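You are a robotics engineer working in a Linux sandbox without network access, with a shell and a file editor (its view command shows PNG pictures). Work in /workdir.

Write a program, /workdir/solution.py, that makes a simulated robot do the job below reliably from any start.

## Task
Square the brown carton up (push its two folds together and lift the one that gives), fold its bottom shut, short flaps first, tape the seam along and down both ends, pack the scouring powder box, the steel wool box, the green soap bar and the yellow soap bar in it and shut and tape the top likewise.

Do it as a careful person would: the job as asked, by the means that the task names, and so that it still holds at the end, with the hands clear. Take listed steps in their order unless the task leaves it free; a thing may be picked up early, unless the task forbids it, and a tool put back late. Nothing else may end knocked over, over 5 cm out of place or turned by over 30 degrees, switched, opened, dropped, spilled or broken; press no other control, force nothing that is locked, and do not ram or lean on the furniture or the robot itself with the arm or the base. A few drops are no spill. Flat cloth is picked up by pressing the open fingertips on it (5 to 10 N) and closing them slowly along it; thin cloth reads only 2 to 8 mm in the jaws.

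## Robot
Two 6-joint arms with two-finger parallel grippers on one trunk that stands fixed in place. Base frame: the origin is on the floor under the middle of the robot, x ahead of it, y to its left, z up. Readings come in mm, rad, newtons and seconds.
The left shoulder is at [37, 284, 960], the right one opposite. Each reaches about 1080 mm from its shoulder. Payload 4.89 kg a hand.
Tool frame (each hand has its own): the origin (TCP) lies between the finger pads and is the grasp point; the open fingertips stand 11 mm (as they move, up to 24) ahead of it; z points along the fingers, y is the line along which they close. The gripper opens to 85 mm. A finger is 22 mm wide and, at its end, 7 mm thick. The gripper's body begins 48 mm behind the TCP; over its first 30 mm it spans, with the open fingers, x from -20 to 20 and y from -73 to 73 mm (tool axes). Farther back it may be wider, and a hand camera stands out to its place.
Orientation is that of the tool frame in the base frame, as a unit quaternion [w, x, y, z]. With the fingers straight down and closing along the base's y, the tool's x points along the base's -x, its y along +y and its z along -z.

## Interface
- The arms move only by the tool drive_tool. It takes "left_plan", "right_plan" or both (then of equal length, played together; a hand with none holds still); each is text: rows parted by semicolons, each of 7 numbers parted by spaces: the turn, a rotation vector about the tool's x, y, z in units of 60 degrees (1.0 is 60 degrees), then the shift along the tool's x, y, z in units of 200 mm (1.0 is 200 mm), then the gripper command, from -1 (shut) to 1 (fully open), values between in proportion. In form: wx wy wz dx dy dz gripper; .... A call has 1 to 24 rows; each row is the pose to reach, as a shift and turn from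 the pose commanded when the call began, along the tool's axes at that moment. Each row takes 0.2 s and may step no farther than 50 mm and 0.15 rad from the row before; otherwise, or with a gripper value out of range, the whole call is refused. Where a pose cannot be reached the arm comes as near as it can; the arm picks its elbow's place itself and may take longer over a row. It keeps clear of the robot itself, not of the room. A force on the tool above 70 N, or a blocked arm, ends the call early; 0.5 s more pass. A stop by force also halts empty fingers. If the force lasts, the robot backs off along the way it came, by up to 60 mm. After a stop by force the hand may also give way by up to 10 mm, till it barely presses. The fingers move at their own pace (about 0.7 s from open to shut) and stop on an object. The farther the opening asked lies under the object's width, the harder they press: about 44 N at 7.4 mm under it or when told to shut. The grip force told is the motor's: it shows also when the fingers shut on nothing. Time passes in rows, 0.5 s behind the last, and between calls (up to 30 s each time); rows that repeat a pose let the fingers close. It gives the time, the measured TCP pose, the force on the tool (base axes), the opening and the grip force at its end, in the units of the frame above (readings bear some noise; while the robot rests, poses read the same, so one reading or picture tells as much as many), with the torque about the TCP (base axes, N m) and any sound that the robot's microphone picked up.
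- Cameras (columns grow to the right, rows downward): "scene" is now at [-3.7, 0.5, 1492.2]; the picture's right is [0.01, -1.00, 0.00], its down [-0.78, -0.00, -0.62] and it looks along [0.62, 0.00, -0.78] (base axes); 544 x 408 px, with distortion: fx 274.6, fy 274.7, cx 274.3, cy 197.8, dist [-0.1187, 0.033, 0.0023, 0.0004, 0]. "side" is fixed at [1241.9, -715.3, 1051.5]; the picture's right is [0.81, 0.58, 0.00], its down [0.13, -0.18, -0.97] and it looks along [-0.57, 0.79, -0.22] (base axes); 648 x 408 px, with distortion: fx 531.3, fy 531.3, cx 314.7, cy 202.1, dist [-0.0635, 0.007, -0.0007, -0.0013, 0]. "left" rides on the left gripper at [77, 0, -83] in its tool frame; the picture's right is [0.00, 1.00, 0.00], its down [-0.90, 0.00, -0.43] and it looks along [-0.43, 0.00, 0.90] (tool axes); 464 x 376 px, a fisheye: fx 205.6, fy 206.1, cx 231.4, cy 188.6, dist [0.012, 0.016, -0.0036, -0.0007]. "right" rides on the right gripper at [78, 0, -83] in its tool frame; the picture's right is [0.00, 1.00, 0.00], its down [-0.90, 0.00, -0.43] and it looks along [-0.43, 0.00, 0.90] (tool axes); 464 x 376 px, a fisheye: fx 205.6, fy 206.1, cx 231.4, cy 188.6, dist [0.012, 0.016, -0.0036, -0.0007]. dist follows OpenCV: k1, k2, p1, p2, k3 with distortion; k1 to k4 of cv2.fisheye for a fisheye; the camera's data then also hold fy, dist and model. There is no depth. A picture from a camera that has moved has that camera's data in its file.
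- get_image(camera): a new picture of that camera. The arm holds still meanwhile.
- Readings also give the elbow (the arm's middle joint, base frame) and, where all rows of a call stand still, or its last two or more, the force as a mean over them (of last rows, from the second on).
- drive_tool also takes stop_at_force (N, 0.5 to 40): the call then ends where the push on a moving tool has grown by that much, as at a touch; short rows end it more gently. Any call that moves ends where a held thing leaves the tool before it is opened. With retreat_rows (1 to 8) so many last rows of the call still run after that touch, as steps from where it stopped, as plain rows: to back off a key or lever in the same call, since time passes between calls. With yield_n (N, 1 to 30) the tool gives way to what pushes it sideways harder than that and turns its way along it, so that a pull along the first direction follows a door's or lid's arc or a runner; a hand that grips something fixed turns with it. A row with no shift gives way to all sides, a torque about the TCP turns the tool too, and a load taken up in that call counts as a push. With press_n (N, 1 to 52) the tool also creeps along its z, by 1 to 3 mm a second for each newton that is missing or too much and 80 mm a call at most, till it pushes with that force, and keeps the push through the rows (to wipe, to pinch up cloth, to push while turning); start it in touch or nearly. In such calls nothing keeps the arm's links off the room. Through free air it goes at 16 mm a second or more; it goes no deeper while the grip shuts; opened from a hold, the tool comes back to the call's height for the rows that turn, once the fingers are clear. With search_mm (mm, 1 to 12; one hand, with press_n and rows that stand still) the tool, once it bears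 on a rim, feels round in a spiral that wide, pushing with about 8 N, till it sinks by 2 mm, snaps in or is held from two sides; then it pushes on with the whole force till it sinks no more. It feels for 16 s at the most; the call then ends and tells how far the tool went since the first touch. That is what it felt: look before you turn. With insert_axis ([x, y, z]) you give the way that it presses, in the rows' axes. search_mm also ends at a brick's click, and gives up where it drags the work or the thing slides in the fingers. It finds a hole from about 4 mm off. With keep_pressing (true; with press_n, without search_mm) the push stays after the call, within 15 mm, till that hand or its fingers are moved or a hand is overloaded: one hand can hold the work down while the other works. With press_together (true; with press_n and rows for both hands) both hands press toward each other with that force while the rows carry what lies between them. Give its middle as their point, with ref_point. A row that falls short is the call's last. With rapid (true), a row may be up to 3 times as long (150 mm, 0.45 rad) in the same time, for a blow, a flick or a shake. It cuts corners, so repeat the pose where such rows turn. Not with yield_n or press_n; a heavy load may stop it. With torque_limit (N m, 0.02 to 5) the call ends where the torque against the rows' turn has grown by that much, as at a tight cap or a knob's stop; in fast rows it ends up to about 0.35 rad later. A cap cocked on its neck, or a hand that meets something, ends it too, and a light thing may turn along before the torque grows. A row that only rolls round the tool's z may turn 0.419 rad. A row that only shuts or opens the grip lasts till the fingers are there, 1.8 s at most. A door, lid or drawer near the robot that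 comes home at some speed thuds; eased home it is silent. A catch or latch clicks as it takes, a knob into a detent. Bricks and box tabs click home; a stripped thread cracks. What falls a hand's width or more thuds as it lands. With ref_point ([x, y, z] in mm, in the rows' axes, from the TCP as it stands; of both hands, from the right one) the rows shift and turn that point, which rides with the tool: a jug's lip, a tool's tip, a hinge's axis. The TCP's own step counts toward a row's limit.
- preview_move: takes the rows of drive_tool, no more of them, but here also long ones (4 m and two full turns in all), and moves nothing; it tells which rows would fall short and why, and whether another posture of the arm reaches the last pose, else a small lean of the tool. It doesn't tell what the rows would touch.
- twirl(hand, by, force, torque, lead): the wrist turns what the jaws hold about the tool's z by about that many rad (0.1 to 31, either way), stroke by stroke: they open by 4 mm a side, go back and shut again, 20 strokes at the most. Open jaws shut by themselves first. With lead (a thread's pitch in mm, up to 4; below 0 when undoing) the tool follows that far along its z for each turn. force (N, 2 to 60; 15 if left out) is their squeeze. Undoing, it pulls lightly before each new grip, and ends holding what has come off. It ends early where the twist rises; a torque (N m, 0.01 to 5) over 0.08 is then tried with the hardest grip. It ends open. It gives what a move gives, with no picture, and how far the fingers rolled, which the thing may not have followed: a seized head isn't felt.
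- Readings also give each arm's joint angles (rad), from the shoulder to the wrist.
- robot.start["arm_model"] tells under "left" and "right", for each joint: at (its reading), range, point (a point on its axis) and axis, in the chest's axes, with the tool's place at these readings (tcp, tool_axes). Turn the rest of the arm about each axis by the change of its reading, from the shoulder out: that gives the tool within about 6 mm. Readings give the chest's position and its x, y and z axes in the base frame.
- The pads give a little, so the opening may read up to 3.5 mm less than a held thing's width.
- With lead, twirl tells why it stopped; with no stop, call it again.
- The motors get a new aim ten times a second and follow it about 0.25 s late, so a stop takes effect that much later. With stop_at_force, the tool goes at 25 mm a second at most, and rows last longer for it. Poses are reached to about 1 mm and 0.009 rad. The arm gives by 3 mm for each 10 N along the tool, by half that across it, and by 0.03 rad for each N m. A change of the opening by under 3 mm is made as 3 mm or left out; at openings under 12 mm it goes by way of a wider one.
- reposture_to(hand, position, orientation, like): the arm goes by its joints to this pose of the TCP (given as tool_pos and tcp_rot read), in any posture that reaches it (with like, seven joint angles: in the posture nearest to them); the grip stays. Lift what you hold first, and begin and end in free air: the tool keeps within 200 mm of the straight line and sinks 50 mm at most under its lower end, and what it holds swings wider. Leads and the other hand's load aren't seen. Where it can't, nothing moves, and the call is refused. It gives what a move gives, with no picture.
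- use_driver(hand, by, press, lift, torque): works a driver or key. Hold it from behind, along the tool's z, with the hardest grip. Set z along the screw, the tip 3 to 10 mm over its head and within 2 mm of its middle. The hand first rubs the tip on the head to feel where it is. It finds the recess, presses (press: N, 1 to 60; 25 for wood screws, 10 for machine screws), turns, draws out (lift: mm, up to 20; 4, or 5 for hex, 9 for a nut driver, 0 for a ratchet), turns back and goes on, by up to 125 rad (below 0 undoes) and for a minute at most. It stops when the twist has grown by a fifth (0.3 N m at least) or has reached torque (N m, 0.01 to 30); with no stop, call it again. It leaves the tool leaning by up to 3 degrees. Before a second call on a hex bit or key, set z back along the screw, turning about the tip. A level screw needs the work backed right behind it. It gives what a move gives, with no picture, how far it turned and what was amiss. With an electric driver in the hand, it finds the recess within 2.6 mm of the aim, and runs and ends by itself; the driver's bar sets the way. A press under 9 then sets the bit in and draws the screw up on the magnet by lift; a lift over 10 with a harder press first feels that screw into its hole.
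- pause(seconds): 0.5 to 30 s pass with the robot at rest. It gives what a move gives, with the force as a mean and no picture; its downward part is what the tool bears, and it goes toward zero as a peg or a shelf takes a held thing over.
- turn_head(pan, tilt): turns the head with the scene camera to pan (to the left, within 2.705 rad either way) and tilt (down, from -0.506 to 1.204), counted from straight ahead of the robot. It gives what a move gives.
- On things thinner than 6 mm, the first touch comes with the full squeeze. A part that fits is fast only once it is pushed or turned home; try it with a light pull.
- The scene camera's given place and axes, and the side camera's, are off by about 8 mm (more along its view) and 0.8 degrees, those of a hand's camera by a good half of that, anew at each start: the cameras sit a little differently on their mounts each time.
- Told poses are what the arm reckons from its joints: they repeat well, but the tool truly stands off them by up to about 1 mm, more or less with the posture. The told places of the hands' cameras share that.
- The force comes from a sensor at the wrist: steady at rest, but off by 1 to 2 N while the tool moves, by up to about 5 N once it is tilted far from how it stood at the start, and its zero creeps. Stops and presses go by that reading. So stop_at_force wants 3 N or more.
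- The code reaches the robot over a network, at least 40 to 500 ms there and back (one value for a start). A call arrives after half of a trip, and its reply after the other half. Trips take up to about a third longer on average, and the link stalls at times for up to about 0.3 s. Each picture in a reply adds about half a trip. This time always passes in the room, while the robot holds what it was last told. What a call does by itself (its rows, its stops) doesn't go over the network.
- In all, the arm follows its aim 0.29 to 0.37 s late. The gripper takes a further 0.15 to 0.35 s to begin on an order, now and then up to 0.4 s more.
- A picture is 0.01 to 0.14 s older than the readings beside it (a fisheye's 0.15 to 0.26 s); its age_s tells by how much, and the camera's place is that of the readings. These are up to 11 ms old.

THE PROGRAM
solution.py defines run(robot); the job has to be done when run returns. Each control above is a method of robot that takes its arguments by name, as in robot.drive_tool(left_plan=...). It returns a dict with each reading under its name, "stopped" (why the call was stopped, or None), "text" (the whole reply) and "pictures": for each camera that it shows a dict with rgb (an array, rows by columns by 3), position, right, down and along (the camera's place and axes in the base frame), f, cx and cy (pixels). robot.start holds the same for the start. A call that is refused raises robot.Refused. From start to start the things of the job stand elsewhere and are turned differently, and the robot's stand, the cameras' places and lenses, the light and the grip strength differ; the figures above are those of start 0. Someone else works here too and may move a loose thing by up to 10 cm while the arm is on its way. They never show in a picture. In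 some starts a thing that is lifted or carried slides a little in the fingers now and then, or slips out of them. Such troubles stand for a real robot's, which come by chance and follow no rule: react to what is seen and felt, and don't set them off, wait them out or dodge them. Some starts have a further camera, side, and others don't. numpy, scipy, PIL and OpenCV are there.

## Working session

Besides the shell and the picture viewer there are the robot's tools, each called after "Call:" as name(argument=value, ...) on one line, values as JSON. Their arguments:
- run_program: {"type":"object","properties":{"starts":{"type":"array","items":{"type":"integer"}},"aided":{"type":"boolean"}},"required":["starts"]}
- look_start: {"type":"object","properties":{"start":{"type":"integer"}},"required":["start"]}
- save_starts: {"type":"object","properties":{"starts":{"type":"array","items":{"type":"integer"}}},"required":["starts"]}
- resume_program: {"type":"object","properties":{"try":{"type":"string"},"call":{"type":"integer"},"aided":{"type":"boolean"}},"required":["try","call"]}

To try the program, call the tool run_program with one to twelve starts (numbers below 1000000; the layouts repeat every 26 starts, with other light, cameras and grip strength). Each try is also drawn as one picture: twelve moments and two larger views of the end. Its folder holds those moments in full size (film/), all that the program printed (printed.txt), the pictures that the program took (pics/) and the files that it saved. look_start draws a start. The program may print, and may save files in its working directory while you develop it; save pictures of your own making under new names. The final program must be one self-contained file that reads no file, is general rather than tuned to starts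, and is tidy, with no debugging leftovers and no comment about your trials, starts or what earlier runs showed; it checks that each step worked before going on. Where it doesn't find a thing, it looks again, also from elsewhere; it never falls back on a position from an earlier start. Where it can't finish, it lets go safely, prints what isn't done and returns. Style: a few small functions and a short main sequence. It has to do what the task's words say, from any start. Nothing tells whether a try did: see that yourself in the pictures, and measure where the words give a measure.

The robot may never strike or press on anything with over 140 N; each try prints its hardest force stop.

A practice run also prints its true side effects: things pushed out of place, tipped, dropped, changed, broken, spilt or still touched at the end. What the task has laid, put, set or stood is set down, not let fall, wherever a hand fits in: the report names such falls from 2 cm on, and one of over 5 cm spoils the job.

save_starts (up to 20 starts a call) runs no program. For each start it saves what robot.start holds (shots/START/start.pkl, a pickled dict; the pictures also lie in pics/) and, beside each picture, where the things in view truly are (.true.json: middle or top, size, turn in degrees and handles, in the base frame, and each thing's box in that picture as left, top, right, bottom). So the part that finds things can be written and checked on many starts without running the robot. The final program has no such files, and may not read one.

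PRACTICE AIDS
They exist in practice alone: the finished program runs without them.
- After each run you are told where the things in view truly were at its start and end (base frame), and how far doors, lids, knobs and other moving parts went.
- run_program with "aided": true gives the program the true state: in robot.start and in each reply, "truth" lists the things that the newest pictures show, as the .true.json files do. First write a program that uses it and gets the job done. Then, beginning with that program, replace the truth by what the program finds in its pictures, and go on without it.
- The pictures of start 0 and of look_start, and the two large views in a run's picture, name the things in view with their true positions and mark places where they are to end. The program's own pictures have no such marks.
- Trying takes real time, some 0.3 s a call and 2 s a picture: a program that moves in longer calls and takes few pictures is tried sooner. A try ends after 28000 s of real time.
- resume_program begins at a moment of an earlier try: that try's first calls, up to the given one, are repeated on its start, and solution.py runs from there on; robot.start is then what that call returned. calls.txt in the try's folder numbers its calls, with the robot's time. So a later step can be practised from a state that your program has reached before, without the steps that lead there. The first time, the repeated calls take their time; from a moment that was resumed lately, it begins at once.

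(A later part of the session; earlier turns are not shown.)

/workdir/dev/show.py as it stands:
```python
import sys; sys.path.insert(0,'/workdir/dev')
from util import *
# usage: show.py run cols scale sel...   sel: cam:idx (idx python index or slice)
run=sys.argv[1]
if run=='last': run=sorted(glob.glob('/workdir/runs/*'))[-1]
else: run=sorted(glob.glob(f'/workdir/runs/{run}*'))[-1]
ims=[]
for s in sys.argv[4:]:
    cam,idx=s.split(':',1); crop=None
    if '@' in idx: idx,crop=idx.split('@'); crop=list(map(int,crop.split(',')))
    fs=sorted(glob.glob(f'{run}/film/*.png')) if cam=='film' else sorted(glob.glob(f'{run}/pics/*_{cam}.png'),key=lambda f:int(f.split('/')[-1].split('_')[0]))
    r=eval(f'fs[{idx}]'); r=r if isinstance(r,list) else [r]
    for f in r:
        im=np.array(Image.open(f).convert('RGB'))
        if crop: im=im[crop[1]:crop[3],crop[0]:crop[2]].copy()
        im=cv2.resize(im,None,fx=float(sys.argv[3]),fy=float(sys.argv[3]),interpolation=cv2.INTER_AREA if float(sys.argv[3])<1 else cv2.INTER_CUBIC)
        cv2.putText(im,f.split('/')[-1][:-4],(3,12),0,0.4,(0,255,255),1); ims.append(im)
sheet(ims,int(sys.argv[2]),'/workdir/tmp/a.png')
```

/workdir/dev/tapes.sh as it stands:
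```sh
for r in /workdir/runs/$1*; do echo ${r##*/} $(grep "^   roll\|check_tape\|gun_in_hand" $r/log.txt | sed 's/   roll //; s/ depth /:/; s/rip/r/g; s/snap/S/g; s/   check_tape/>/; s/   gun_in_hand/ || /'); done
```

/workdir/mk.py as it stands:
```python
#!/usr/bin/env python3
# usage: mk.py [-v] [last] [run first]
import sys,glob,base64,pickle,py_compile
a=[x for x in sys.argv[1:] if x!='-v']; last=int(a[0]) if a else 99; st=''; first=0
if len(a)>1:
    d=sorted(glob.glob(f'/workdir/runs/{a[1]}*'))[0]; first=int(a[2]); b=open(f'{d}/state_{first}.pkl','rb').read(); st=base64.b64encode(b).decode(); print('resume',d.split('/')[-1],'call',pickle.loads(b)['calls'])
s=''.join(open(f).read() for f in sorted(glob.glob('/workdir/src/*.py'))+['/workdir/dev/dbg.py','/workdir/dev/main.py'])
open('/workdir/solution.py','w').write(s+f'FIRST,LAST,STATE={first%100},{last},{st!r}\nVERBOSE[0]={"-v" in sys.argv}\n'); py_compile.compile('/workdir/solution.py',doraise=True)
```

View /workdir/tmp/a.png

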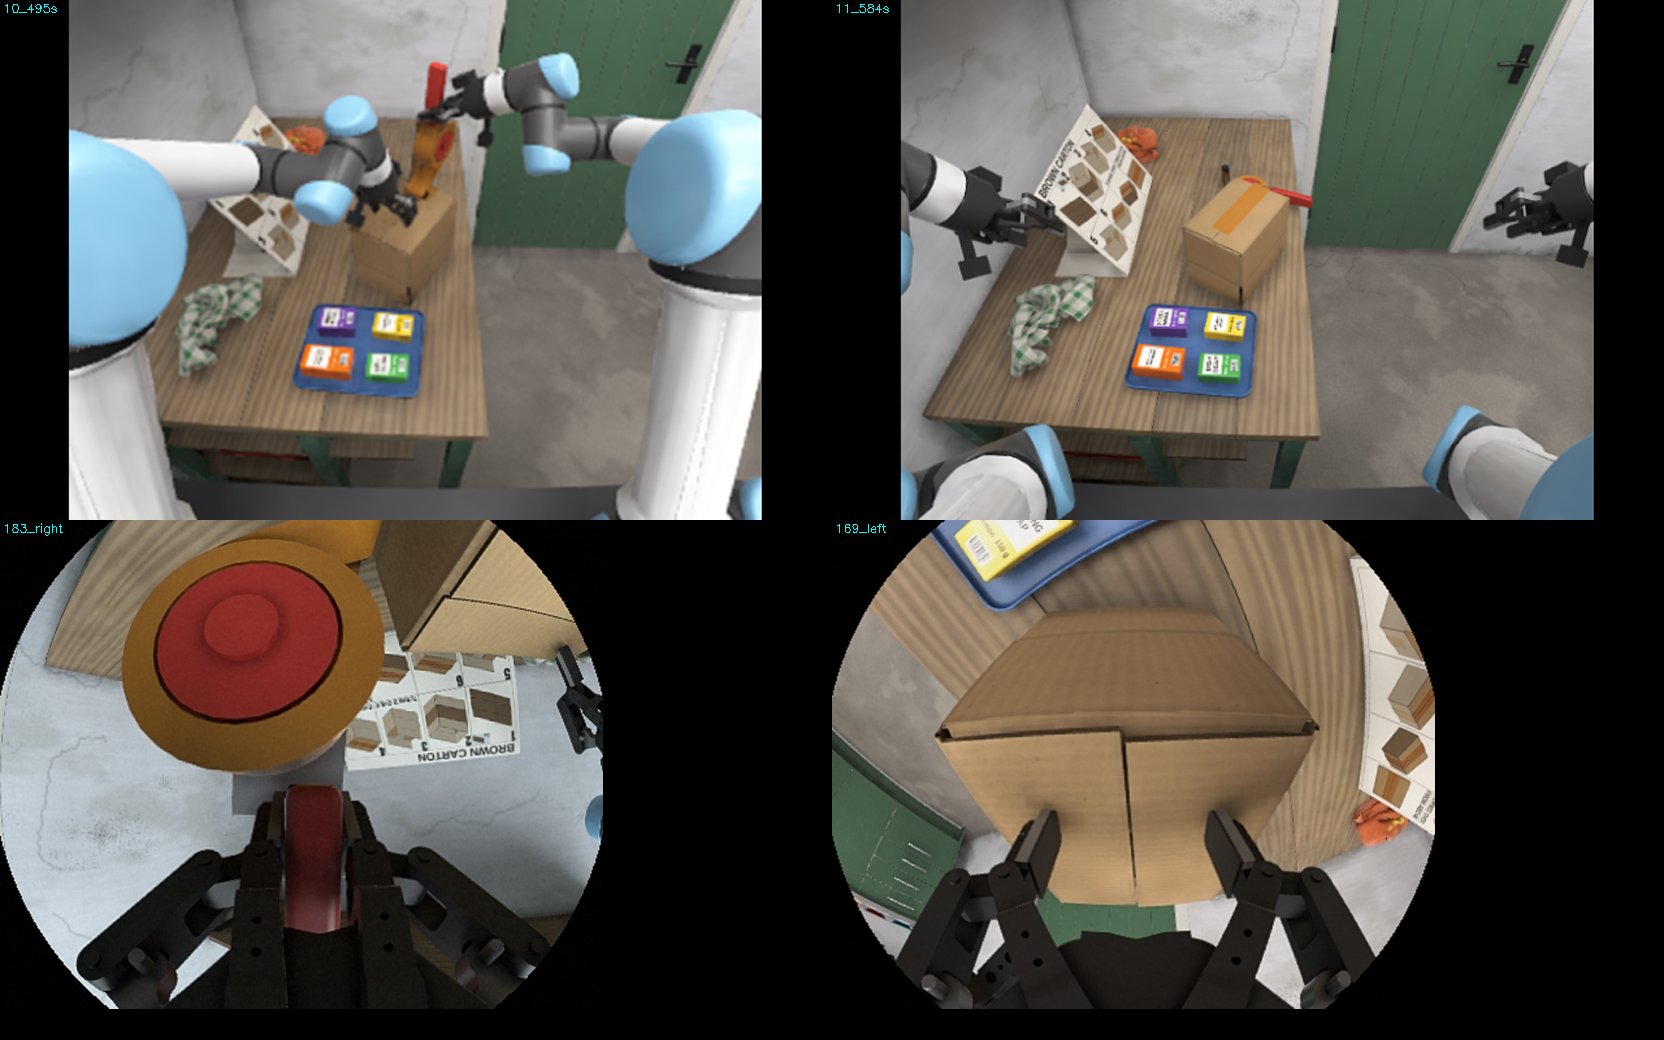

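```bash
cd /workdir && bash dev/tapes.sh 071 | cut -c1-330; bash dev/tapes.sh 069 | cut -c1-330; cat dev/peek.py; cat src/f_poses.py; ./mk.py 9
```

```text
071_start100 || [0.7 1.6] rrr:19.5 rrr:3.3 rrrrr:4.2 rrr:4.7 > rrrS || [1.2 0.8] rrr:15.0 rrr:3.2 rrrrr:4.8 rrr:5.1 > rrrS
071_start104 || [4.1 0.8] rr:26.5 rrr:5.0 rrrrr:6.0 rrr:12.1 > rrrS || [2.4 1. ] rrr:20.5 rrr:1.1 rrrrrr:4.2 rrr:10.0 > rrrS
071_start117 || [3. 1.1] rrr:18.0 rrr:1.3 rrrrr:4.6 rrr:5.6 > rrrS || [3.9 0.8] rrr:16.1 rrr:0.6 rrrrr:5.1 rrr:7.6 > rrrS
071_start80 || [10.8 7.6] rrr:18.3 rrr:-2.1 rrrrr:0.8 rrr:1.8 > rrrS || [2.9 0.8] rrr:15.3 rrr:3.8 rrrrr:4.0 rrr:5.2 > rrrS
071_start82 || [1.8 0.9] rr:24.3 rr:-1.8 rrrrr:1.3 rrr:9.3 > rrrS || [2. 0.1] rrr:20.8 rrr:-0.5 rrrrr:2.6 rrr:9.6 > rrrS
071_start83 || [2. 1.4] rrr:23.8 rrr:0.1 rrrrr:5.4 rrr:11.5 > rrrS || [2.2 1.2] rrr:18.2 rrr:0.4 rrrrr:5.1 rrr:8.0 > rrrS, r, S, rS
071_start85 || [1.2 1. ] rrr:25.2 rrr:2.2 rrrrrr:3.8 rrr:10.4 > rrrS || [2.1 1.1] rrr:18.9 rrr:0.6 rrrrr:3.5 rrr:9.6 > rrrS
071_start86 || [4.3 0.9] rrr:16.2 rrr:2.8 rrrrr:6.2 rr:5.6 > rrS || [2.3 0.3] rr:14.3 rrr:2.9 rrrrr:4.0 rrr:3.0 > rrrS
071_start90 || [ 7.5 12.7] rrr:19.6 rrr:-0.0 rrrrr:3.9 rrr:8.0 > rrrS || [ 4.8 11.7] rrr:18.5 rrr:1.2 rrrrr:4.1 rrr:8.6 > rrrS, r, S, r, S, r, S, rS
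071_start92 || [4.9 0.7] rrr:24.9 rrr:1.2 rrrrr:5.0 rrr:9.1 > rrrS || [3.2 0.5] rrr:18.1 rrr:1.4 rrrrr:4.1 rrr:8.8 > rrrS, r, S, r, S, rS
071_start95 || [5.5 2.1] rr:29.2 rrr:2.6 rrrrr:5.6 rrr:13.1 > rrrS || [4.9 3.5] rrr:20.2 rrr:1.0 rrrrrr:3.5 rrrS, r:10.7 > rrrS, rS, r, S
071_start98 || [2.9 1.8] rr:23.5 rr:3.0 rrrrr:1.8 rrr:6.7 > rrrS || [3.5 5.6] rrr:17.2 rrr:1.8 rrrrr:2.2 rrr:6.6 > rrrS
069_start102 || [4. 0.3] rrr:18.0 rrr:2.9 rrrrr:6.2 rrr:7.9 > rrrS || [5.9 0.6] rrr:14.2 rrr:5.9 rrrrr:5.2 rrr:5.5 > rrrS
069_start78
069_start79 || [3. 2.] rrr:20.8 rrr:4.6 rrrrr:5.0 rrr:9.1 > rrrS || [4.2 0.3] rrr:15.2 rrr:5.2 rrrrr:6.0 rrr:6.1 > rrrS
069_start81 || [3.8 0.8] rrr:18.9 rrr:2.8 rrrrr:4.5 rrr:7.5 > rrrS || [6.1 0.6] rrr:18.4 rrr:4.8 rrrrr:7.0 rrr:9.6 > rrrS
069_start84 || [1.3 0.9] rrr:21.0 rrr:3.0 rrrrr:3.2 rrr:7.2 > rrrS || [0.9 1. ] rrr:14.9 rrr:3.9 rrrrr:4.4 rrr:3.5 > rrrS
069_start87 || [7.3 4.5] rrr:22.0 rrr:-1.8 rrrrr:1.7 rrr:7.8 > rrrS || [7. 4.1] rrr:17.0 rrr:-2.2 rrrrr:1.0 rrr:2.2 > rrrS
069_start88 || [4.2 2.7] rrr:21.4 rrr:0.6 rrrrr:2.0 rr:4.5 > rrS || [6.2 2.5] rrr:16.6 rrr:0.9 rrrrr:2.6 rrr:4.2 > rrrS
069_start89 || [2.4 0.3] rrr:23.7 rrr:0.3 rrrrr:4.8 rrr:6.0 > rrrS || [1.8 1.1] rrr:16.9 rrr:3.4 rrrrr:3.8 rrr:4.5 > rrrS
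069_start93 || [4.5 0.1] rrr:25.7 rrr:3.7 rrrrr:7.4 rrr:11.6 > rrrS || [2.3 1.3] rrr:21.5 rrr:-0.4 rrrrrr:3.7 rrr:10.2 > rrrS, rS
069_start96 || [5. 3.4] rrr:17.5 rrr:2.4 rrrrr:4.3 rrr:6.0 > rrrS || [2.9 2.4] rrr:14.9 rrr:2.0 rrrrr:3.8 rrr:2.5 > rrrS
069_start97 || [1.1 1.8] rrr:20.1 rrr:3.6 rrrrr:3.4 rr:4.3 > rrS || [2.4 0.3] rrr:20.4 rrr:4.4 rrrrr:4.0 rrr:7.9 > rrrS
069_start99 || [5.9 0.2] rrr:24.4 rrr:4.0 rrrrrr:6.2 rrr:15.0 > rrrS || [1.3 0.7] rrr:17.5 rrr:0.8 rrrrr:4.6 rrr:6.2 > rrrS
def run(robot):
    for c in ('right','left','scene','side'):
        try: robot.get_image(camera=c)
        except Exception as e: print(e)
# ---------------------------------------------------------------- how the hands stand in each step
#
# A stance is a tool pose with an opening. A beat holds the stances of the hands at one moment.
# Squaring is told in the frame of fold A: the folds A, B and C lie at x = 0, 220 and 370.
# Folding and taping are told in the frame of the rim: between the long flaps' creases, x along the seam.

GRASP = shift(-42, -19, 29) @ turn(Y, -30) @ pose((0, 0, 0), -Z, X)


def gun_load(grasp):
    """The spheres that cover the gun, in the frame of the tool that holds it."""
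    return np.c_[at(inv(grasp), [(36, 7, 29), (120, -40, 29), (-90, -19, 29), (-135, -19, 29)]), [58, 40, 22, 22]]


def leaning(toward, angle):
    """Where the fingers point when the hand leans toward a side."""
    return -Z * cosd(angle) - toward * sind(angle)


def tips_on(place, normal, z, x, opening):
    """The stance in which both fingertips just touch a surface."""
    T = pose(place, z, x)
    return shift(11 * abs(T[:3, 0] @ normal) * normal) @ T @ shift(0, 0, -ahead(opening)), opening


def pressing(place, toward, lean, opening):
    return tips_on(place, Z, leaning(toward, lean), toward, opening)


def behind_fold(lean, off=0):
    return pose((-3 - off, 0, 1.5 + 22 * sind(lean)), leaning(-X, lean), -X) @ shift(11, 0, -ahead(40)), 40


def against_fold(x, z, lean=0):
    return pose((x, 0, z), leaning(-X, lean), X) @ shift(11, 0, 10 - ahead(40)), 40


def lifting_fold(angle, ease=0):
    """Follows fold C when the end wall has risen by an angle, pushing it toward fold A."""
    fold = np.array([220 + 150 * cosd(angle), 150 * sind(angle)])
    x, z = fold + unit(fold) * (ease + np.interp(angle, [7, 12, 20, 40, 90], [-19, -13, -8, -3, 3]))
    return against_fold(x, z + np.interp(angle, [30, 90], [4.5, -0.5]), np.degrees(np.arctan2(*fold[::-1])) - 3)


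def pushing_wall(angle):
    reach, rise = (150, -4) if angle < 90 else (135, 14 - 4 * cosd(angle))
    return against_fold(220 + reach * cosd(angle) + 4 * sind(angle), reach * sind(angle) + rise,
                        np.interp(angle, [35, 70], [-25, 0]))


def pinning_flap(y=-110, z=4):
    return pressing((150, y, z), -Y, 42, 40)


def on_flap(outward, angle, reach):
    """A point of the outer face of the flap on one side, and that face's normal."""
    crease = outward * (112, 77, 0) - 4 * abs(outward[0]) * Z
    normal = outward * cosd(angle) + Z * sind(angle)
    return crease + reach * (Z * cosd(angle) - outward * sind(angle)) + 2 * normal, normal


def folding(outward, angle, reach, opening):
    return tips_on(*on_flap(outward, angle, reach), leaning(outward, 35), outward, opening)


def hooking_flap(angle, reach):
    """The open hand hooks the far short flap with the inside of a finger."""
    T = pose(on_flap(X, angle, reach)[0], leaning(X, np.interp(angle, [0, 60], [10, 0])), -Y)
    return shift(-22 * Y) @ T @ shift(0, 42.5, -ahead(85)), 85


def folding_short_flaps(angle):
    return {L: folding(-X, angle + 0.1 * max(angle - 50, 0), 47, 60), R: hooking_flap(angle, 40)}


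def spanning_flaps(z=-2):
    return pressing((0, -22, z), -Y, 0, 85)


def pinching_flap(angle):
    return turn(X, angle, (0, 77, 0)) @ pose((-97, 77, 55), leaning(-X, 55), -X), 40


def straddling_seam(z=2):
    return pressing((-65, 0, z), -X, 20, 75)


def beside_seam(z=2):
    return pressing((0, 52, z), Y, 40, 60)


def rolling(x, z, pitch):
    """The gun stands over the seam with its roller's axis at x, z and its head pitched down."""
    return pose((x, 0, z), -Y, (cosd(pitch), 0, -sind(pitch))) @ shift(-ROLLER) @ GRASP, 0


def hugging(normal, aside, swing, cone):
    """Both fingertips on a wall, in the carton's own frame; the hand lies on a cone round the wall's normal."""
    z = -normal * cosd(cone) + (Z * cosd(swing) + np.cross(normal, Z) * sind(swing)) * sind(cone)
    return tips_on(normal * OUTSIDE + aside * abs(np.cross(normal, Z)), normal, z, normal, 40)


HUGS = {tuple(normal): np.array([[hugging(normal, aside, swing, cone)[0] for swing in range(0, 360, 12)
                                  for cone in (35, 48, 60, 68)] for aside in (-35, 0, 35)])
        for normal in (X, -X, Y, -Y)}
FLAT_TOUCHES = [pressing((220, 0, 13), toward, lean, 85) for toward in (X, -X) for lean in (0, 15, 30)]
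GUN_TOUCHES = [pressing(HUB + out * toward, toward, lean, opening)
               for out, opening in ((10, 55), (18, 46), (23, 38), (27, 32), (31, 26))
               for toward in (at(turn(Z, angle), X) for angle in range(40, 200, 10)) for lean in (30, 40, 48, 55)]
ROLL_GRASPS = np.array([level(x, 7 - 40 * edge, 27, lean) @ pose((0, 0, 0), edge * Y, twist * X) for edge in (1, -1)
                        for x in (18, 36, 54) for lean in range(-40, 41, 20) for twist in (1, -1)])
PLATE_GRASPS = np.array([shift(-33, -7, 1) @ turn(X, cant) @ turn(Y, lean) @ pose(-4 * Z, Z, twist * X)
                         for cant in (-12, 0, 12) for lean in range(-30, 46, 15) for twist in (1, -1)])
TOW_POINTS = [(-130, -19, 29), (-70, -19, 29), ROLLER]
TOW_ATTITUDES = [turn(X, cant) @ turn(Y, lean) @ pose((0, 0, 0), -Z, twist * X)
                 for cant in (0, -20, 20) for lean in range(-60, 61, 20) for twist in (1, -1)]
SQUARING = ([{L: behind_fold(0), R: against_fold(385, 12)}, {L: behind_fold(27), R: lifting_fold(86)}]
            + [{L: pinning_flap(-160, 25), R: pushing_wall(15)}]
            + [{L: pinning_flap(), R: pushing_wall(angle)} for angle in (30, 80, 135)])
FOLDING = ([{**folding_short_flaps(-25), R: hooking_flap(-10, 70)}, folding_short_flaps(-25), folding_short_flaps(90)]
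           + [{L: stance, R: spanning_flaps()}
              for stance in (pinching_flap(0), pinching_flap(55), folding(Y, 10, 55, 60))]
           + [{L: folding(Y, 90, 55, 60), R: stance} for stance in (spanning_flaps(100), folding(-Y, -25, 55, 40))]
           + [{L: straddling_seam(60), R: folding(-Y, 90, 55, 40)}])
TAPING = ([{L: straddling_seam(), R: rolling(*place)} for place in ((140, -55, 93), (126, 20, 93), (60, 12, 90))]
          + [{L: beside_seam(), R: rolling(*place)}
             for place in ((0, 12, 75), (-132, 3, 30), (-122, -55, 25), (-170, -40, 54))])
```

Call:
run_program(starts=[141], aided=true)

```text
start 141: the program ran to its end; ended at 575 s after 207 calls; force stops 0; side effects: none; picture: runs/083_start141/film.png
truly, at the start (base frame, mm): brown carton middle [717.0, 66.0, 733.0], turned 2.0 degrees; scouring powder box middle [410.0, 181.0, 754.0], turned -5.0 degrees; brown carton inside top [718.0, 21.0, 809.0], turned 2.0 degrees; steel wool box middle [510.0, 174.0, 753.0], turned -1.0 degrees; green soap bar middle [401.0, 58.0, 750.0], turned -2.0 degrees; yellow soap bar middle [501.0, 51.0, 750.0], turned -7.0 degrees; carton leaflet middle [866.0, 407.0, 864.0], turned 2.0 degrees; checked towel middle [505.0, 469.0, 756.0], its own corners [[415.0, 510.0, 732.0], [514.0, 459.0, 732.0], [606.0, 426.0, 732.0], [479.0, 554.0, 732.0]], 23% lying open; brown carton left top flap middle [680.0, 150.0, 739.0], turned to 0.0 degrees (shut 90.0, open 0.0); brown carton left bottom flap middle [684.0, -20.0, 739.0], turned to 0.0 degrees (shut 90.0, open 0.0); brown carton front top flap middle [715.0, 154.0, 733.0], turned to 0.0 degrees (shut 90.0, open 0.0); brown carton front bottom flap middle [720.0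, -23.0, 733.0], turned to 0.0 degrees (shut 90.0, open 0.0); brown carton back top flap middle [865.0, 159.0, 742.0], turned to 0.0 degrees (shut 90.0, open 0.0); brown carton back bottom flap middle [869.0, -19.0, 742.0], turned to 0.0 degrees (shut 90.0, open 0.0); brown carton left wall middle [682.0, 65.0, 739.0], turned to 2.0 degrees (shut 90.0, open 0.0); blue tray middle [456.0, 116.0, 737.0], turned -4.0 degrees
truly, at the end (base frame, mm): brown carton middle [665.0, -36.0, 857.0], turned -30.0 degrees; scouring powder box middle [410.0, 181.0, 754.0], turned -5.0 degrees; brown carton inside top [703.0, 30.0, 902.0], turned -30.0 degrees; steel wool box middle [510.0, 174.0, 753.0], turned -1.0 degrees; green soap bar middle [401.0, 58.0, 750.0], turned -2.0 degrees; yellow soap bar middle [501.0, 51.0, 750.0], turned -7.0 degrees; brown carton right wall middle [802.0, -26.0, 857.0], turned to 88.6 degrees (shut 90.0, open 0.0); brown carton right bottom flap middle [769.0, -7.0, 904.0], turned to 89.9 degrees (shut 90.0, open 0.0); red tape gun middle [965.0, -38.0, 760.0], turned 68.0 degrees; brown carton right top flap middle [802.0, -27.0, 772.0], turned to 0.0 degrees (shut 90.0, open 0.0); brown carton back bottom flap middle [726.0, 62.0, 908.0], turned to 90.3 degrees (shut 90.0, open 0.0); brown carton front bottom flap middle [684.0, -3.0, 908.0], turned to 90.2 degrees (shut 90.0, open 0.0); brown carton back wall middle [745.0, 95.0, 857.0], turned to 91.4 degrees (shut 90.0, open 0.0); brown carton back top flap middle [744.0, 94.0, 769.0], turned to 1.1 degrees (shut 90.0, open 0.0); brown carton front top flap middle [665.0, -35.0, 769.0], turned to 1.3 degrees (shut 90.0, open 0.0); brown carton left bottom flap middle [641.0, 66.0, 904.0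], turned to 89.9 degrees (shut 90.0, open 0.0)
truly, parts that move: brown carton left top flap turns from 90 (shut) to 0 (open) degrees: 0 at the start, 0 to 0 on the way, -0 at the end; brown carton left bottom flap turns from 90 (shut) to 0 (open) degrees: 0 at the start, 0 to 98 on the way, 89.9 at the end; brown carton front top flap turns from 90 (shut) to 0 (open) degrees: 0 at the start, 0 to 3 on the way, 1.3 at the end; brown carton front bottom flap turns from 90 (shut) to 0 (open) degrees: 0 at the start, 0 to 90.3 on the way, 90.2 at the end; brown carton back top flap turns from 90 (shut) to 0 (open) degrees: 0 at the start, -0.8 to 1.6 on the way, 1.1 at the end; brown carton back bottom flap turns from 90 (shut) to 0 (open) degrees: 0 at the start, 0 to 90.5 on the way, 90.3 at the end; brown carton left wall turns from 90 (shut) to 0 (open) degrees: 2 at the start, 2 to 135 on the way, 88.6 at the end; brown carton back wall turns from 90 (shut) to 0 (open) degrees: 178 at the start, 45 to 178 on the way, 91.4 at the end
```

```bash
cd /workdir && sed -n '/^STEP 8/,/^STEP 9/p' runs/083_start141/log.txt | cut -c1-190; sed -n 140,168p runs/082_start141/calls.txt | tr '\n' ';'
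```

```text
STEP 8 tape the bottom call 134 t=414
#135 look left
#136 t=418 | l- [663  57 927] F[ 3.4 -2.1 11. ] w76.5 | r4 [ 579  -76 1073] F[ 1.1 -0.3  0.4] w84.8  
#137 look right
   carton 0.65 [712.  22. 858.] corner 90.3 88.7 e [-1. -3.  1.] babo=88 frbo=90 lebo=90 ribo=90
#138 t=423 | l- [663  58 927] F[ 0.8 -2.3 11.6] w76.5g4 | r9 [928 -77 937] F[-0.6 -0.4  0.7] w84.8  
#139 look right
   find gun 0.72 (961 -43 67.5) e(-2 2 0.5)
#140 t=429 | l- [663  58 927] F[ 1.4 -2.1 11.4] w76.5g4 | r17 [963 -89 808] F[-0.9 -1.2  1.3] w50.0  
#141 look right
   find gun 0.71 (963 -40 67.8) e(2 2 0.8)
#142 t=431 | l- [663  58 927] F[ 1.2 -2.1 11.8] w76.5g4 | r1 [964 -86 804] F[-1.2 -0.7  0.6] w50.0  
#143 t=434 | l- [663  58 927] F[ 0.9 -2.3 11.8] w76.5g4 | r2 [964 -86 759] F[-1.3 -1.1  1.8] w50.0  
#144 t=436 | l- [663  58 927] F[ 1.4 -2.3 11.2] w76.5g4 | r3 [964 -87 760] F[-1.6 -1.3  4.5] w22.0g39  
#145 t=438 | l- [663  58 927] F[ 1.1 -2.3 11.5] w76.5g4 | r6 [964 -86 808] F[-1.5 -1.3 -3.6] w22.0g39  
#146 t=440 | l2 [654  59 927] F[ 4.5 -2.2 18.4] w77.5g8  
#147 t=449 | l- [654  59 927] F[ 4.3 -2.7 18.5] w77.2g8 | r23 [ 874  -79 1046] F[-0.5 -1.6 -1.7] w22.0g39  
#148 look right
   gun_in_hand [3.8 1.3]
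#149 t=451 | l- [654  59 927] F[ 4.3 -2.7 18.4] w77.2g8 | r4 [ 865  -75 1048] F[-0.2 -2.3 -1.5] w22.0g39  
#150 t=453 | l- [654  59 927] F[ 4.5 -2.7 18.2] w77.2g7 | r3 [ 860  -73 1049] F[ 0.  -1.5 -1.5] w22.0g39  
#151 t=455 | l- [654  58 927] F[ 4.2 -2.6 18.2] w77.2g7 | r3 [ 856  -70 1049] F[ 0.1 -1.5 -1.2] w22.0g39  
#152 t=456 | l- [654  58 927] F[ 4.  -2.6 18. ] w77.2g7 | r3 [ 851  -67 1049] F[-0.4 -1.7 -1.6] w22.0g39  
#153 t=458 | l- [654  59 927] F[ 2.8 -1.8 18.7] w77.5g8 | r3 [ 846  -64 1050] F[ 2.1 -2.6 -1.3] w22.0g39  
#154 t=460 | l- [654  59 927] F[ 2.2 -1.2 18.7] w77.5g8 | r3 [ 844  -62 1049] F[ 3.6 -3.4 -0.7] w22.0g39  
#155 t=461 | l- [653  59 927] F[ 1.4 -1.1 18.8] w77.5g9 | r3 [ 842  -62 1049] F[ 4.2 -3.9 -1.3] w22.0g39  
#156 t=463 | l- [653  59 927] F[ 1.7 -1.4 18.7] w77.5g8 | r3 [ 842  -62 1049] F[ 4.8 -4.5 -0.4] w22.0g39  
#157 t=465 | l- [653  59 927] F[ 0.7 -0.6 18.9] w77.5g8 | r4 [ 842  -61 1061] F[ 4.  -3.9 -2.7] w22.0g38  rip
#158 t=466 | l- [653  59 927] F[ 0.3 -0.6 18.6] w77.5g10 | r3 [ 841  -61 1062] F[ 3.9 -4.  -2.5] w22.0g39  
#159 t=468 | l- [653  59 927] F[ 0.5 -0.7 18.7] w77.5g8 | r3 [ 840  -60 1062] F[ 4.2 -4.5 -2. ] w22.0g39  
#160 t=470 | l- [652  59 927] F[-0.5 -0.1 18.9] w78.0g10 | r4 [ 839  -60 1072] F[ 4.6 -4.2 -2.5] w22.0g39  rip
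#161 t=472 | l- [652  59 927] F[-0.7 -0.3 18.6] w78.0g9 | r4 [ 839  -60 1085] F[ 3.9 -3.7 -2.3] w22.0g39  
#162 t=474 | l- [653  59 927] F[-0.3 -0.2 18.9] w78.0g9 | r3 [ 838  -60 1085] F[ 5.3 -4.7 -1.4] w22.0g39  
   roll riprip depth 24.6
#163 t=476 | l- [654  58 927] F[ 3.7 -3.6 18.3] w77.2g8 | r6 [ 841  -60 1113] F[-0.5 -1.  -2.1] w22.0g38  
#164 t=478 | l- [653  59 926] F[ 3.  -2.2 15.1] w76.8g6 | r5 [ 820  -48 1116] F[ 0.7 -1.  -1.5] w22.0g39  
#165 t=480 | l- [653  59 926] F[ 2.7 -2.6 15. ] w76.8g6 | r3 [ 820  -48 1111] F[ 0.3 -1.4 -1.3] w22.0g39  
#166 t=481 | l- [653  59 926] F[ 2.6 -2.6 15.1] w76.8g6 | r3 [ 820  -47 1108] F[ 0.4 -1.5 -1.3] w22.0g39  
#167 t=483 | l- [653  59 926] F[ 2.9 -2.6 15.1] w76.8g6 | r3 [ 820  -48 1108] F[ 1.9 -0.7  6.7] w22.0g39  rip
#168 t=485 | l- [653  59 926] F[ 3.1 -2.7 15.1] w76.8g5 | r4 [ 802  -36 1107] F[ 0.8 -2.   5.6] w22.0g38  rip
#169 t=486 | l- [653  59 926] F[ 3.3 -2.7 14.8] w76.8g6 | r4 [ 782  -25 1108] F[ 1.  -1.5  8.9] w22.0g39  rip
   roll ripriprip depth 2.6
#170 t=488 | l1 [652  59 948] F[ 0.3 -1.  -0.7] w74.8 stopped in row 1 (left hand): the held thing left the tool; the commanded pose is now the  
#171 t=490 | l1 [653  59 948] F[ 0.2 -1.3 -0.7] w74.8  
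#172 t=493 | l12 [750  83 985] F[-0.5  0.1 -1.8] w60.0  
#173 t=496 | l7 [746  76 931] F[-1.6  1.2 14.8] w60.8g3  
#174 t=497 | l- [746  76 930] F[-1.3  1.2 14.9] w60.8g4 | r4 [ 783  -24 1118] F[-0.6 -1.7 -2.1] w22.0g39  
#175 t=499 | l- [746  76 930] F[-1.2  1.3 15.1] w60.8g4 | r3 [ 782  -24 1113] F[-0.4 -0.9 -1.5] w22.0g39  
#176 t=501 | l- [746  76 930] F[-1.4  1.3 15.3] w60.8g4 | r3 [ 783  -24 1110] F[-0.4 -1.4 -1.5] w22.0g39  
#177 t=502 | l- [746  76 930] F[-1.5  1.2 14.9] w60.8g3 | r3 [ 782  -24 1107] F[-0.4 -1.   0. ] w22.0g39  
#178 t=504 | l- [746  76 930] F[-1.1  1.2 14.6] w60.8g3 | r3 [ 782  -25 1108] F[ 0.  -1.3  6.4] w22.0g39  
#179 t=506 | l- [746  76 931] F[-0.9  1.6 14.7] w60.8g4 | r7 [ 733    6 1110] F[ 0.8 -2.   6.3] w22.0g39  rip
#180 t=509 | l- [746  76 930] F[-1.1  1.2 14.5] w60.8g3 | r7 [ 682   38 1109] F[ 1.5 -1.6  7.1] w22.0g39  rip
#181 t=511 | l- [746  76 930] F[-1.3  1.1 14.7] w60.8g4 | r7 [ 632   69 1104] F[ 1.9 -1.9  5.8] w22.0g39  rip
#182 t=514 | l- [746  76 930] F[-1.3  1.3 14.8] w60.8g4 | r7 [ 583  100 1095] F[ 1.9 -1.8  5.6] w22.0g38  rip
#183 t=516 | l- [746  76 930] F[-1.3  1.2 14.7] w60.8g3 | r7 [ 535  130 1083] F[ 2.2 -1.2  5.9] w22.0g38  rip
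   roll ripripripriprip depth 4.6
#184 t=519 | l- [746  76 930] F[-1.4  1.1 14.7] w60.8g3 | r7 [ 470  172 1032] F[ 2.4 -0.4 -0.4] w22.0g39  
#185 t=521 | l- [746  76 930] F[-1.7  1.2 14.9] w60.8g3 | r5 [ 458  179 1009] F[ 2.3 -0.4 -0.1] w22.0g39  
#186 t=522 | l- [746  76 930] F[-1.4  1.4 14.7] w60.8g3 | r3 [ 462  177 1009] F[ 1.7 -0.1 -0.1] w22.0g38  
#187 t=524 | l- [746  76 930] F[-1.5  1.4 14.7] w60.8g3 | r3 [ 465  174 1009] F[ 1.2  0.3 -1. ] w22.0g38  
#188 t=526 | l- [746  76 930] F[-1.4  0.8 15. ] w60.8g4 | r3 [ 467  173 1009] F[-1.   1.6 -0.5] w22.0g39  
#189 t=527 | l- [746  76 931] F[-1.3  1.  14.4] w60.8 | r3 [ 468  173 1009] F[-1.9  1.8  0.3] w22.0g39  
#190 t=529 | l- [746  76 931] F[-1.3  1.3 14.5] w60.8g4 | r4 [468 173 997] F[-2.3  1.9  0.8] w22.0g39  rip
#191 t=531 | l- [746  76 931] F[-1.3  1.1 14.8] w60.8g4 | r4 [468 172 985] F[-2.   2.1  0.3] w22.0g39  
#192 t=533 | l- [746  76 931] F[-1.4  0.9 14.5] w60.8g4 | r3 [468 172 974] F[-1.7  1.9  0.8] w22.0g39  rip
#193 t=534 | l- [746  76 931] F[-1.5  1.1 14.7] w60.8g4 | r3 [469 172 974] F[-2.4  2.6 -0.1] w22.0g39  
   roll riprip depth 7.5
#194 t=537 | l- [746  76 931] F[-1.7  1.2 15. ] w60.8g3 | r9 [ 498  154 1014] F[-0.2  2.  -1.6] w22.0g38  
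#195 t=539 | l- [746  76 931] F[-1.1  0.8 14.9] w60.8 | r5 [ 516  143 1029] F[-2.5  1.2 -1.6] w22.0g39  snap
#196 t=541 | l- [746  76 931] F[-1.4  0.8 14.5] w60.8g4 | r3 [ 490  159 1048] F[ 1.5 -0.5 -1. ] w22.0g40  
#197 t=542 | l2 [765 109 969] F[-0.5 -0.1 -1.9] w60.0  
#198 t=546 | l13 [ 682   40 1118] F[ 0.3 -0.6 -0.5] w84.8  
#199 look left
   check_tape ripripsnap
STEP 9 put the tape gun down call 199 t=546
140 438.3 s get_image;141 440.2 s drive_tool;142 443.1 s drive_tool;143 445.3 s drive_tool;144 447.5 s drive_tool;145 449.0 s drive_tool;146 457.1 s drive_tool;147 457.4 s get_image;148 459.9 s drive_tool;149 461.6 s drive_tool;150 463.2 s drive_tool;151 464.8 s drive_tool;152 466.5 s drive_tool;153 468.1 s drive_tool;154 469.8 s drive_tool;155 471.5 s drive_tool;156 473.4 s drive_tool;157 475.0 s drive_tool;158 476.9 s drive_tool;159 478.7 s drive_tool;160 481.0 s drive_tool;161 483.0 s drive_tool;162 484.7 s drive_tool;163 486.4 s drive_tool;164 488.0 s drive_tool;165 489.9 s drive_tool;166 491.7 s drive_tool;167 493.6 s drive_tool;168 494.8 s drive_tool;
```

```bash
cd /workdir && cat > solution.py <<'E'
def run(robot):
    s = robot.start
    print({k: s[k] for k in s if k.startswith('right_') and 'joint' not in k and 'elbow' not in k or k in ('heard', 'left_wrist_force', 'left_tool_pos')})
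    for c in ('right', 'left', 'scene', 'side'):
        try:
            r = robot.get_image(camera=c)
        except Exception as e:
            continue
        print(c, [(t['name'][-10:], t['centre'], t.get('yaw'), t.get('tilt')) for t in r.get('truth', []) if t['name'] in ('red tape gun', 'brown carton left wall', 'brown carton right wall', 'brown carton')])
E
```

```text
(no output)
```

Call:
resume_program(try="082_start141", call=178, aided=true)

```text
start 141: the program ran to its end; ended at 521 s after 4 calls; force stops 0; side effects: carton back bottom is still touched; tape gun is still touched; picture: runs/084_start141/film.png
truly, at the start (base frame, mm): brown carton middle [717.0, 66.0, 733.0], turned 2.0 degrees; scouring powder box middle [410.0, 181.0, 754.0], turned -5.0 degrees; brown carton inside top [718.0, 21.0, 809.0], turned 2.0 degrees; steel wool box middle [510.0, 174.0, 753.0], turned -1.0 degrees; green soap bar middle [401.0, 58.0, 750.0], turned -2.0 degrees; yellow soap bar middle [501.0, 51.0, 750.0], turned -7.0 degrees; carton leaflet middle [866.0, 407.0, 864.0], turned 2.0 degrees; checked towel middle [505.0, 469.0, 756.0], its own corners [[415.0, 510.0, 732.0], [514.0, 459.0, 732.0], [606.0, 426.0, 732.0], [479.0, 554.0, 732.0]], 23% lying open; brown carton left top flap middle [680.0, 150.0, 739.0], turned to 0.0 degrees (shut 90.0, open 0.0); brown carton left bottom flap middle [684.0, -20.0, 739.0], turned to 0.0 degrees (shut 90.0, open 0.0); brown carton front top flap middle [715.0, 154.0, 733.0], turned to 0.0 degrees (shut 90.0, open 0.0); brown carton front bottom flap middle [720.0, -23.0, 733.0], turned to 0.0 degrees (shut 90.0, open 0.0); brown carton back top flap middle [865.0, 159.0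, 742.0], turned to 0.0 degrees (shut 90.0, open 0.0); brown carton back bottom flap middle [869.0, -19.0, 742.0], turned to 0.0 degrees (shut 90.0, open 0.0); brown carton left wall middle [682.0, 65.0, 739.0], turned to 2.0 degrees (shut 90.0, open 0.0); blue tray middle [456.0, 116.0, 737.0], turned -4.0 degrees
truly, at the end (base frame, mm): brown carton middle [665.0, -40.0, 857.0], turned -30.0 degrees; scouring powder box middle [410.0, 181.0, 754.0], turned -5.0 degrees; brown carton inside top [704.0, 27.0, 902.0], turned -30.0 degrees; steel wool box middle [510.0, 174.0, 753.0], turned -1.0 degrees; green soap bar middle [401.0, 58.0, 750.0], turned -2.0 degrees; yellow soap bar middle [501.0, 51.0, 750.0], turned -7.0 degrees; brown carton back bottom flap middle [726.0, 58.0, 908.0], turned to 90.3 degrees (shut 90.0, open 0.0); brown carton back wall middle [745.0, 91.0, 857.0], turned to 91.5 degrees (shut 90.0, open 0.0); red tape gun middle [577.0, 107.0, 1061.0], turned -25.0 degrees; brown carton right bottom flap middle [770.0, -10.0, 904.0], turned to 90.0 degrees (shut 90.0, open 0.0); brown carton front bottom flap middle [684.0, -7.0, 908.0], turned to 90.3 degrees (shut 90.0, open 0.0); brown carton left bottom flap middle [641.0, 62.0, 904.0], turned to 90.0 degrees (shut 90.0, open 0.0); brown carton right wall middle [802.0, -30.0, 857.0], turned to 88.5 degrees (shut 90.0, open 0.0); brown carton left wall middle [609.0, 82.0, 857.0], turned to 88.5 degrees (shut 90.0, open 0.0); brown carton back top flap middle [745.0, 91.0, 769.0], turned to -0.1 degrees (shut 90.0, open 0.0); brown carton left top flap middle [609.0, 82.0, 772.0], turned to -0.0 degrees (shut 90.0, open 0.0)
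truly, parts that move: brown carton left top flap turns from 90 (shut) to 0 (open) degrees: 0 at the start, 0 to 0 on the way, -0 at the end; brown carton left bottom flap turns from 90 (shut) to 0 (open) degrees: 0 at the start, 0 to 97.6 on the way, 90 at the end; brown carton front top flap turns from 90 (shut) to 0 (open) degrees: 0 at the start, 0 to 3.1 on the way, 1.9 at the end; brown carton front bottom flap turns from 90 (shut) to 0 (open) degrees: 0 at the start, 0 to 90.3 on the way, 90.3 at the end; brown carton back top flap turns from 90 (shut) to 0 (open) degrees: 0 at the start, -1.2 to 1.4 on the way, -0.1 at the end; brown carton back bottom flap turns from 90 (shut) to 0 (open) degrees: 0 at the start, 0 to 90.4 on the way, 90.3 at the end; brown carton left wall turns from 90 (shut) to 0 (open) degrees: 2 at the start, 2 to 135 on the way, 88.5 at the end; brown carton back wall turns from 90 (shut) to 0 (open) degrees: 178 at the start, 45 to 178 on the way, 91.5 at the end
{'left_tool_pos': [746.4, 74.7, 930.5], 'left_wrist_force': [-1.2, 1.0, 15.2], 'right_tool_pos': [538.2, 128.8, 1087.6], 'right_tcp_rot': [0.563, -0.543, 0.622, -0.034], 'right_wrist_force': [2.9, -1.0, 5.5], 'right_mean force': [2.71, -1.02, 5.19], 'right_moment': [-0.52, 0.09, 0.21], 'right_gripper_width': 22.0, 'right_gripper_force': 38.9}
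right [('own carton', [665.0, -40.0, 857.0], -30.0, 90), ('d tape gun', [577.0, 107.0, 1061.0], -25.0, 94), (' left wall', [609.0, 82.0, 857.0], None, None)]
left [('own carton', [665.0, -40.0, 857.0], -30.0, 90), ('d tape gun', [577.0, 107.0, 1061.0], -25.0, 94), (' left wall', [609.0, 82.0, 857.0], None, None)]
scene [('d tape gun', [577.0, 107.0, 1061.0], -25.0, 94), (' left wall', [609.0, 82.0, 857.0], None, None)]
side [('own carton', [665.0, -40.0, 857.0], -30.0, 90), ('d tape gun', [577.0, 107.0, 1061.0], -25.0, 94), ('right wall', [802.0, -30.0, 857.0], None, None), (' left wall', [609.0, 82.0, 857.0], None, None)]
```

Call:
resume_program(try="082_start141", call=188, aided=true)

```text
start 141: the program ran to its end; ended at 540 s after 4 calls; force stops 0; side effects: carton back bottom is still touched; tape gun is still touched; picture: runs/085_start141/film.png
truly, at the start (base frame, mm): brown carton middle [717.0, 66.0, 733.0], turned 2.0 degrees; scouring powder box middle [410.0, 181.0, 754.0], turned -5.0 degrees; brown carton inside top [718.0, 21.0, 809.0], turned 2.0 degrees; steel wool box middle [510.0, 174.0, 753.0], turned -1.0 degrees; green soap bar middle [401.0, 58.0, 750.0], turned -2.0 degrees; yellow soap bar middle [501.0, 51.0, 750.0], turned -7.0 degrees; carton leaflet middle [866.0, 407.0, 864.0], turned 2.0 degrees; checked towel middle [505.0, 469.0, 756.0], its own corners [[415.0, 510.0, 732.0], [514.0, 459.0, 732.0], [606.0, 426.0, 732.0], [479.0, 554.0, 732.0]], 23% lying open; brown carton left top flap middle [680.0, 150.0, 739.0], turned to 0.0 degrees (shut 90.0, open 0.0); brown carton left bottom flap middle [684.0, -20.0, 739.0], turned to 0.0 degrees (shut 90.0, open 0.0); brown carton front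 top flap middle [715.0, 154.0, 733.0], turned to 0.0 degrees (shut 90.0, open 0.0); brown carton front bottom flap middle [720.0, -23.0, 733.0], turned to 0.0 degrees (shut 90.0, open 0.0); brown carton back top flap middle [865.0, 159.0, 742.0], turned to 0.0 degrees (shut 90.0, open 0.0); brown carton back bottom flap middle [869.0, -19.0, 742.0], turned to 0.0 degrees (shut 90.0, open 0.0); brown carton left wall middle [682.0, 65.0, 739.0], turned to 2.0 degrees (shut 90.0, open 0.0); blue tray middle [456.0, 116.0, 737.0], turned -4.0 degrees
truly, at the end (base frame, mm): brown carton middle [665.0, -40.0, 857.0], turned -30.0 degrees; scouring powder box middle [410.0, 181.0, 754.0], turned -5.0 degrees; brown carton inside top [704.0, 27.0, 902.0], turned -30.0 degrees; steel wool box middle [510.0, 174.0, 753.0], turned -1.0 degrees; green soap bar middle [401.0, 58.0, 750.0], turned -2.0 degrees; yellow soap bar middle [501.0, 51.0, 750.0], turned -7.0 degrees; brown carton back bottom flap middle [726.0, 58.0, 908.0], turned to 90.3 degrees (shut 90.0, open 0.0); brown carton back wall middle [745.0, 91.0, 857.0], turned to 91.5 degrees (shut 90.0, open 0.0); red tape gun middle [491.0, 136.0, 974.0], turned -27.0 degrees; brown carton right bottom flap middle [770.0, -10.0, 904.0], turned to 90.0 degrees (shut 90.0, open 0.0); brown carton front bottom flap middle [684.0, -7.0, 908.0], turned to 90.3 degrees (shut 90.0, open 0.0); brown carton left bottom flap middle [641.0, 62.0, 904.0], turned to 90.0 degrees (shut 90.0, open 0.0); brown carton right wall middle [802.0, -30.0, 857.0], turned to 88.5 degrees (shut 90.0, open 0.0); brown carton left wall middle [609.0, 82.0, 857.0], turned to 88.5 degrees (shut 90.0, open 0.0); brown carton back top flap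 middle [745.0, 91.0, 769.0], turned to -0.0 degrees (shut 90.0, open 0.0); brown carton left top flap middle [609.0, 82.0, 772.0], turned to -0.0 degrees (shut 90.0, open 0.0)
truly, parts that move: brown carton left top flap turns from 90 (shut) to 0 (open) degrees: 0 at the start, 0 to 0 on the way, -0 at the end; brown carton left bottom flap turns from 90 (shut) to 0 (open) degrees: 0 at the start, 0 to 90 on the way, 90 at the end; brown carton front top flap turns from 90 (shut) to 0 (open) degrees: 0 at the start, 0 to 0 on the way, 0 at the end; brown carton front bottom flap turns from 90 (shut) to 0 (open) degrees: 0 at the start, 0 to 90.3 on the way, 90.3 at the end; brown carton back top flap turns from 90 (shut) to 0 (open) degrees: 0 at the start, -0.1 to 0 on the way, -0 at the end; brown carton back bottom flap turns from 90 (shut) to 0 (open) degrees: 0 at the start, 0 to 90.3 on the way, 90.3 at the end; brown carton left wall turns from 90 (shut) to 0 (open) degrees: 2 at the start, 2 to 88.5 on the way, 88.5 at the end; brown carton back wall turns from 90 (shut) to 0 (open) degrees: 91.5 at the start, 91.5 to 91.5 on the way, 91.5 at the end
{'left_tool_pos': [746.5, 74.8, 930.5], 'left_wrist_force': [-1.2, 1.2, 15.3], 'right_tool_pos': [447.0, 162.1, 979.9], 'right_tcp_rot': [0.6, -0.589, 0.503, -0.2], 'right_wrist_force': [2.3, -0.1, -0.5], 'right_mean force': [2.2, 0.09, -0.47], 'right_moment': [-0.1, 0.78, 0.13], 'right_gripper_width': 22.0, 'right_gripper_force': 38.9}
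right [('own carton', [665.0, -40.0, 857.0], -30.0, 90), ('d tape gun', [491.0, 136.0, 974.0], -27.0, 92), ('right wall', [802.0, -30.0, 857.0], None, None), (' left wall', [609.0, 82.0, 857.0], None, None)]
left [('own carton', [665.0, -40.0, 857.0], -30.0, 90), ('d tape gun', [491.0, 136.0, 974.0], -27.0, 92), ('right wall', [802.0, -30.0, 857.0], None, None), (' left wall', [609.0, 82.0, 857.0], None, None)]
scene [('own carton', [665.0, -40.0, 857.0], -30.0, 90), ('d tape gun', [491.0, 136.0, 974.0], -27.0, 92), ('right wall', [802.0, -30.0, 857.0], None, None), (' left wall', [609.0, 82.0, 857.0], None, None)]
side [('own carton', [665.0, -40.0, 857.0], -30.0, 90), ('d tape gun', [491.0, 136.0, 974.0], -27.0, 92), ('right wall', [802.0, -30.0, 857.0], None, None), (' left wall', [609.0, 82.0, 857.0], None, None)]
```

```bash
cd /workdir && python dev/show.py 084_start141 2 1.5 right:-1 left:-1 side:-1@150,60,560,400 scene:-1@200,0,500,260
```

```text
(no output)
```

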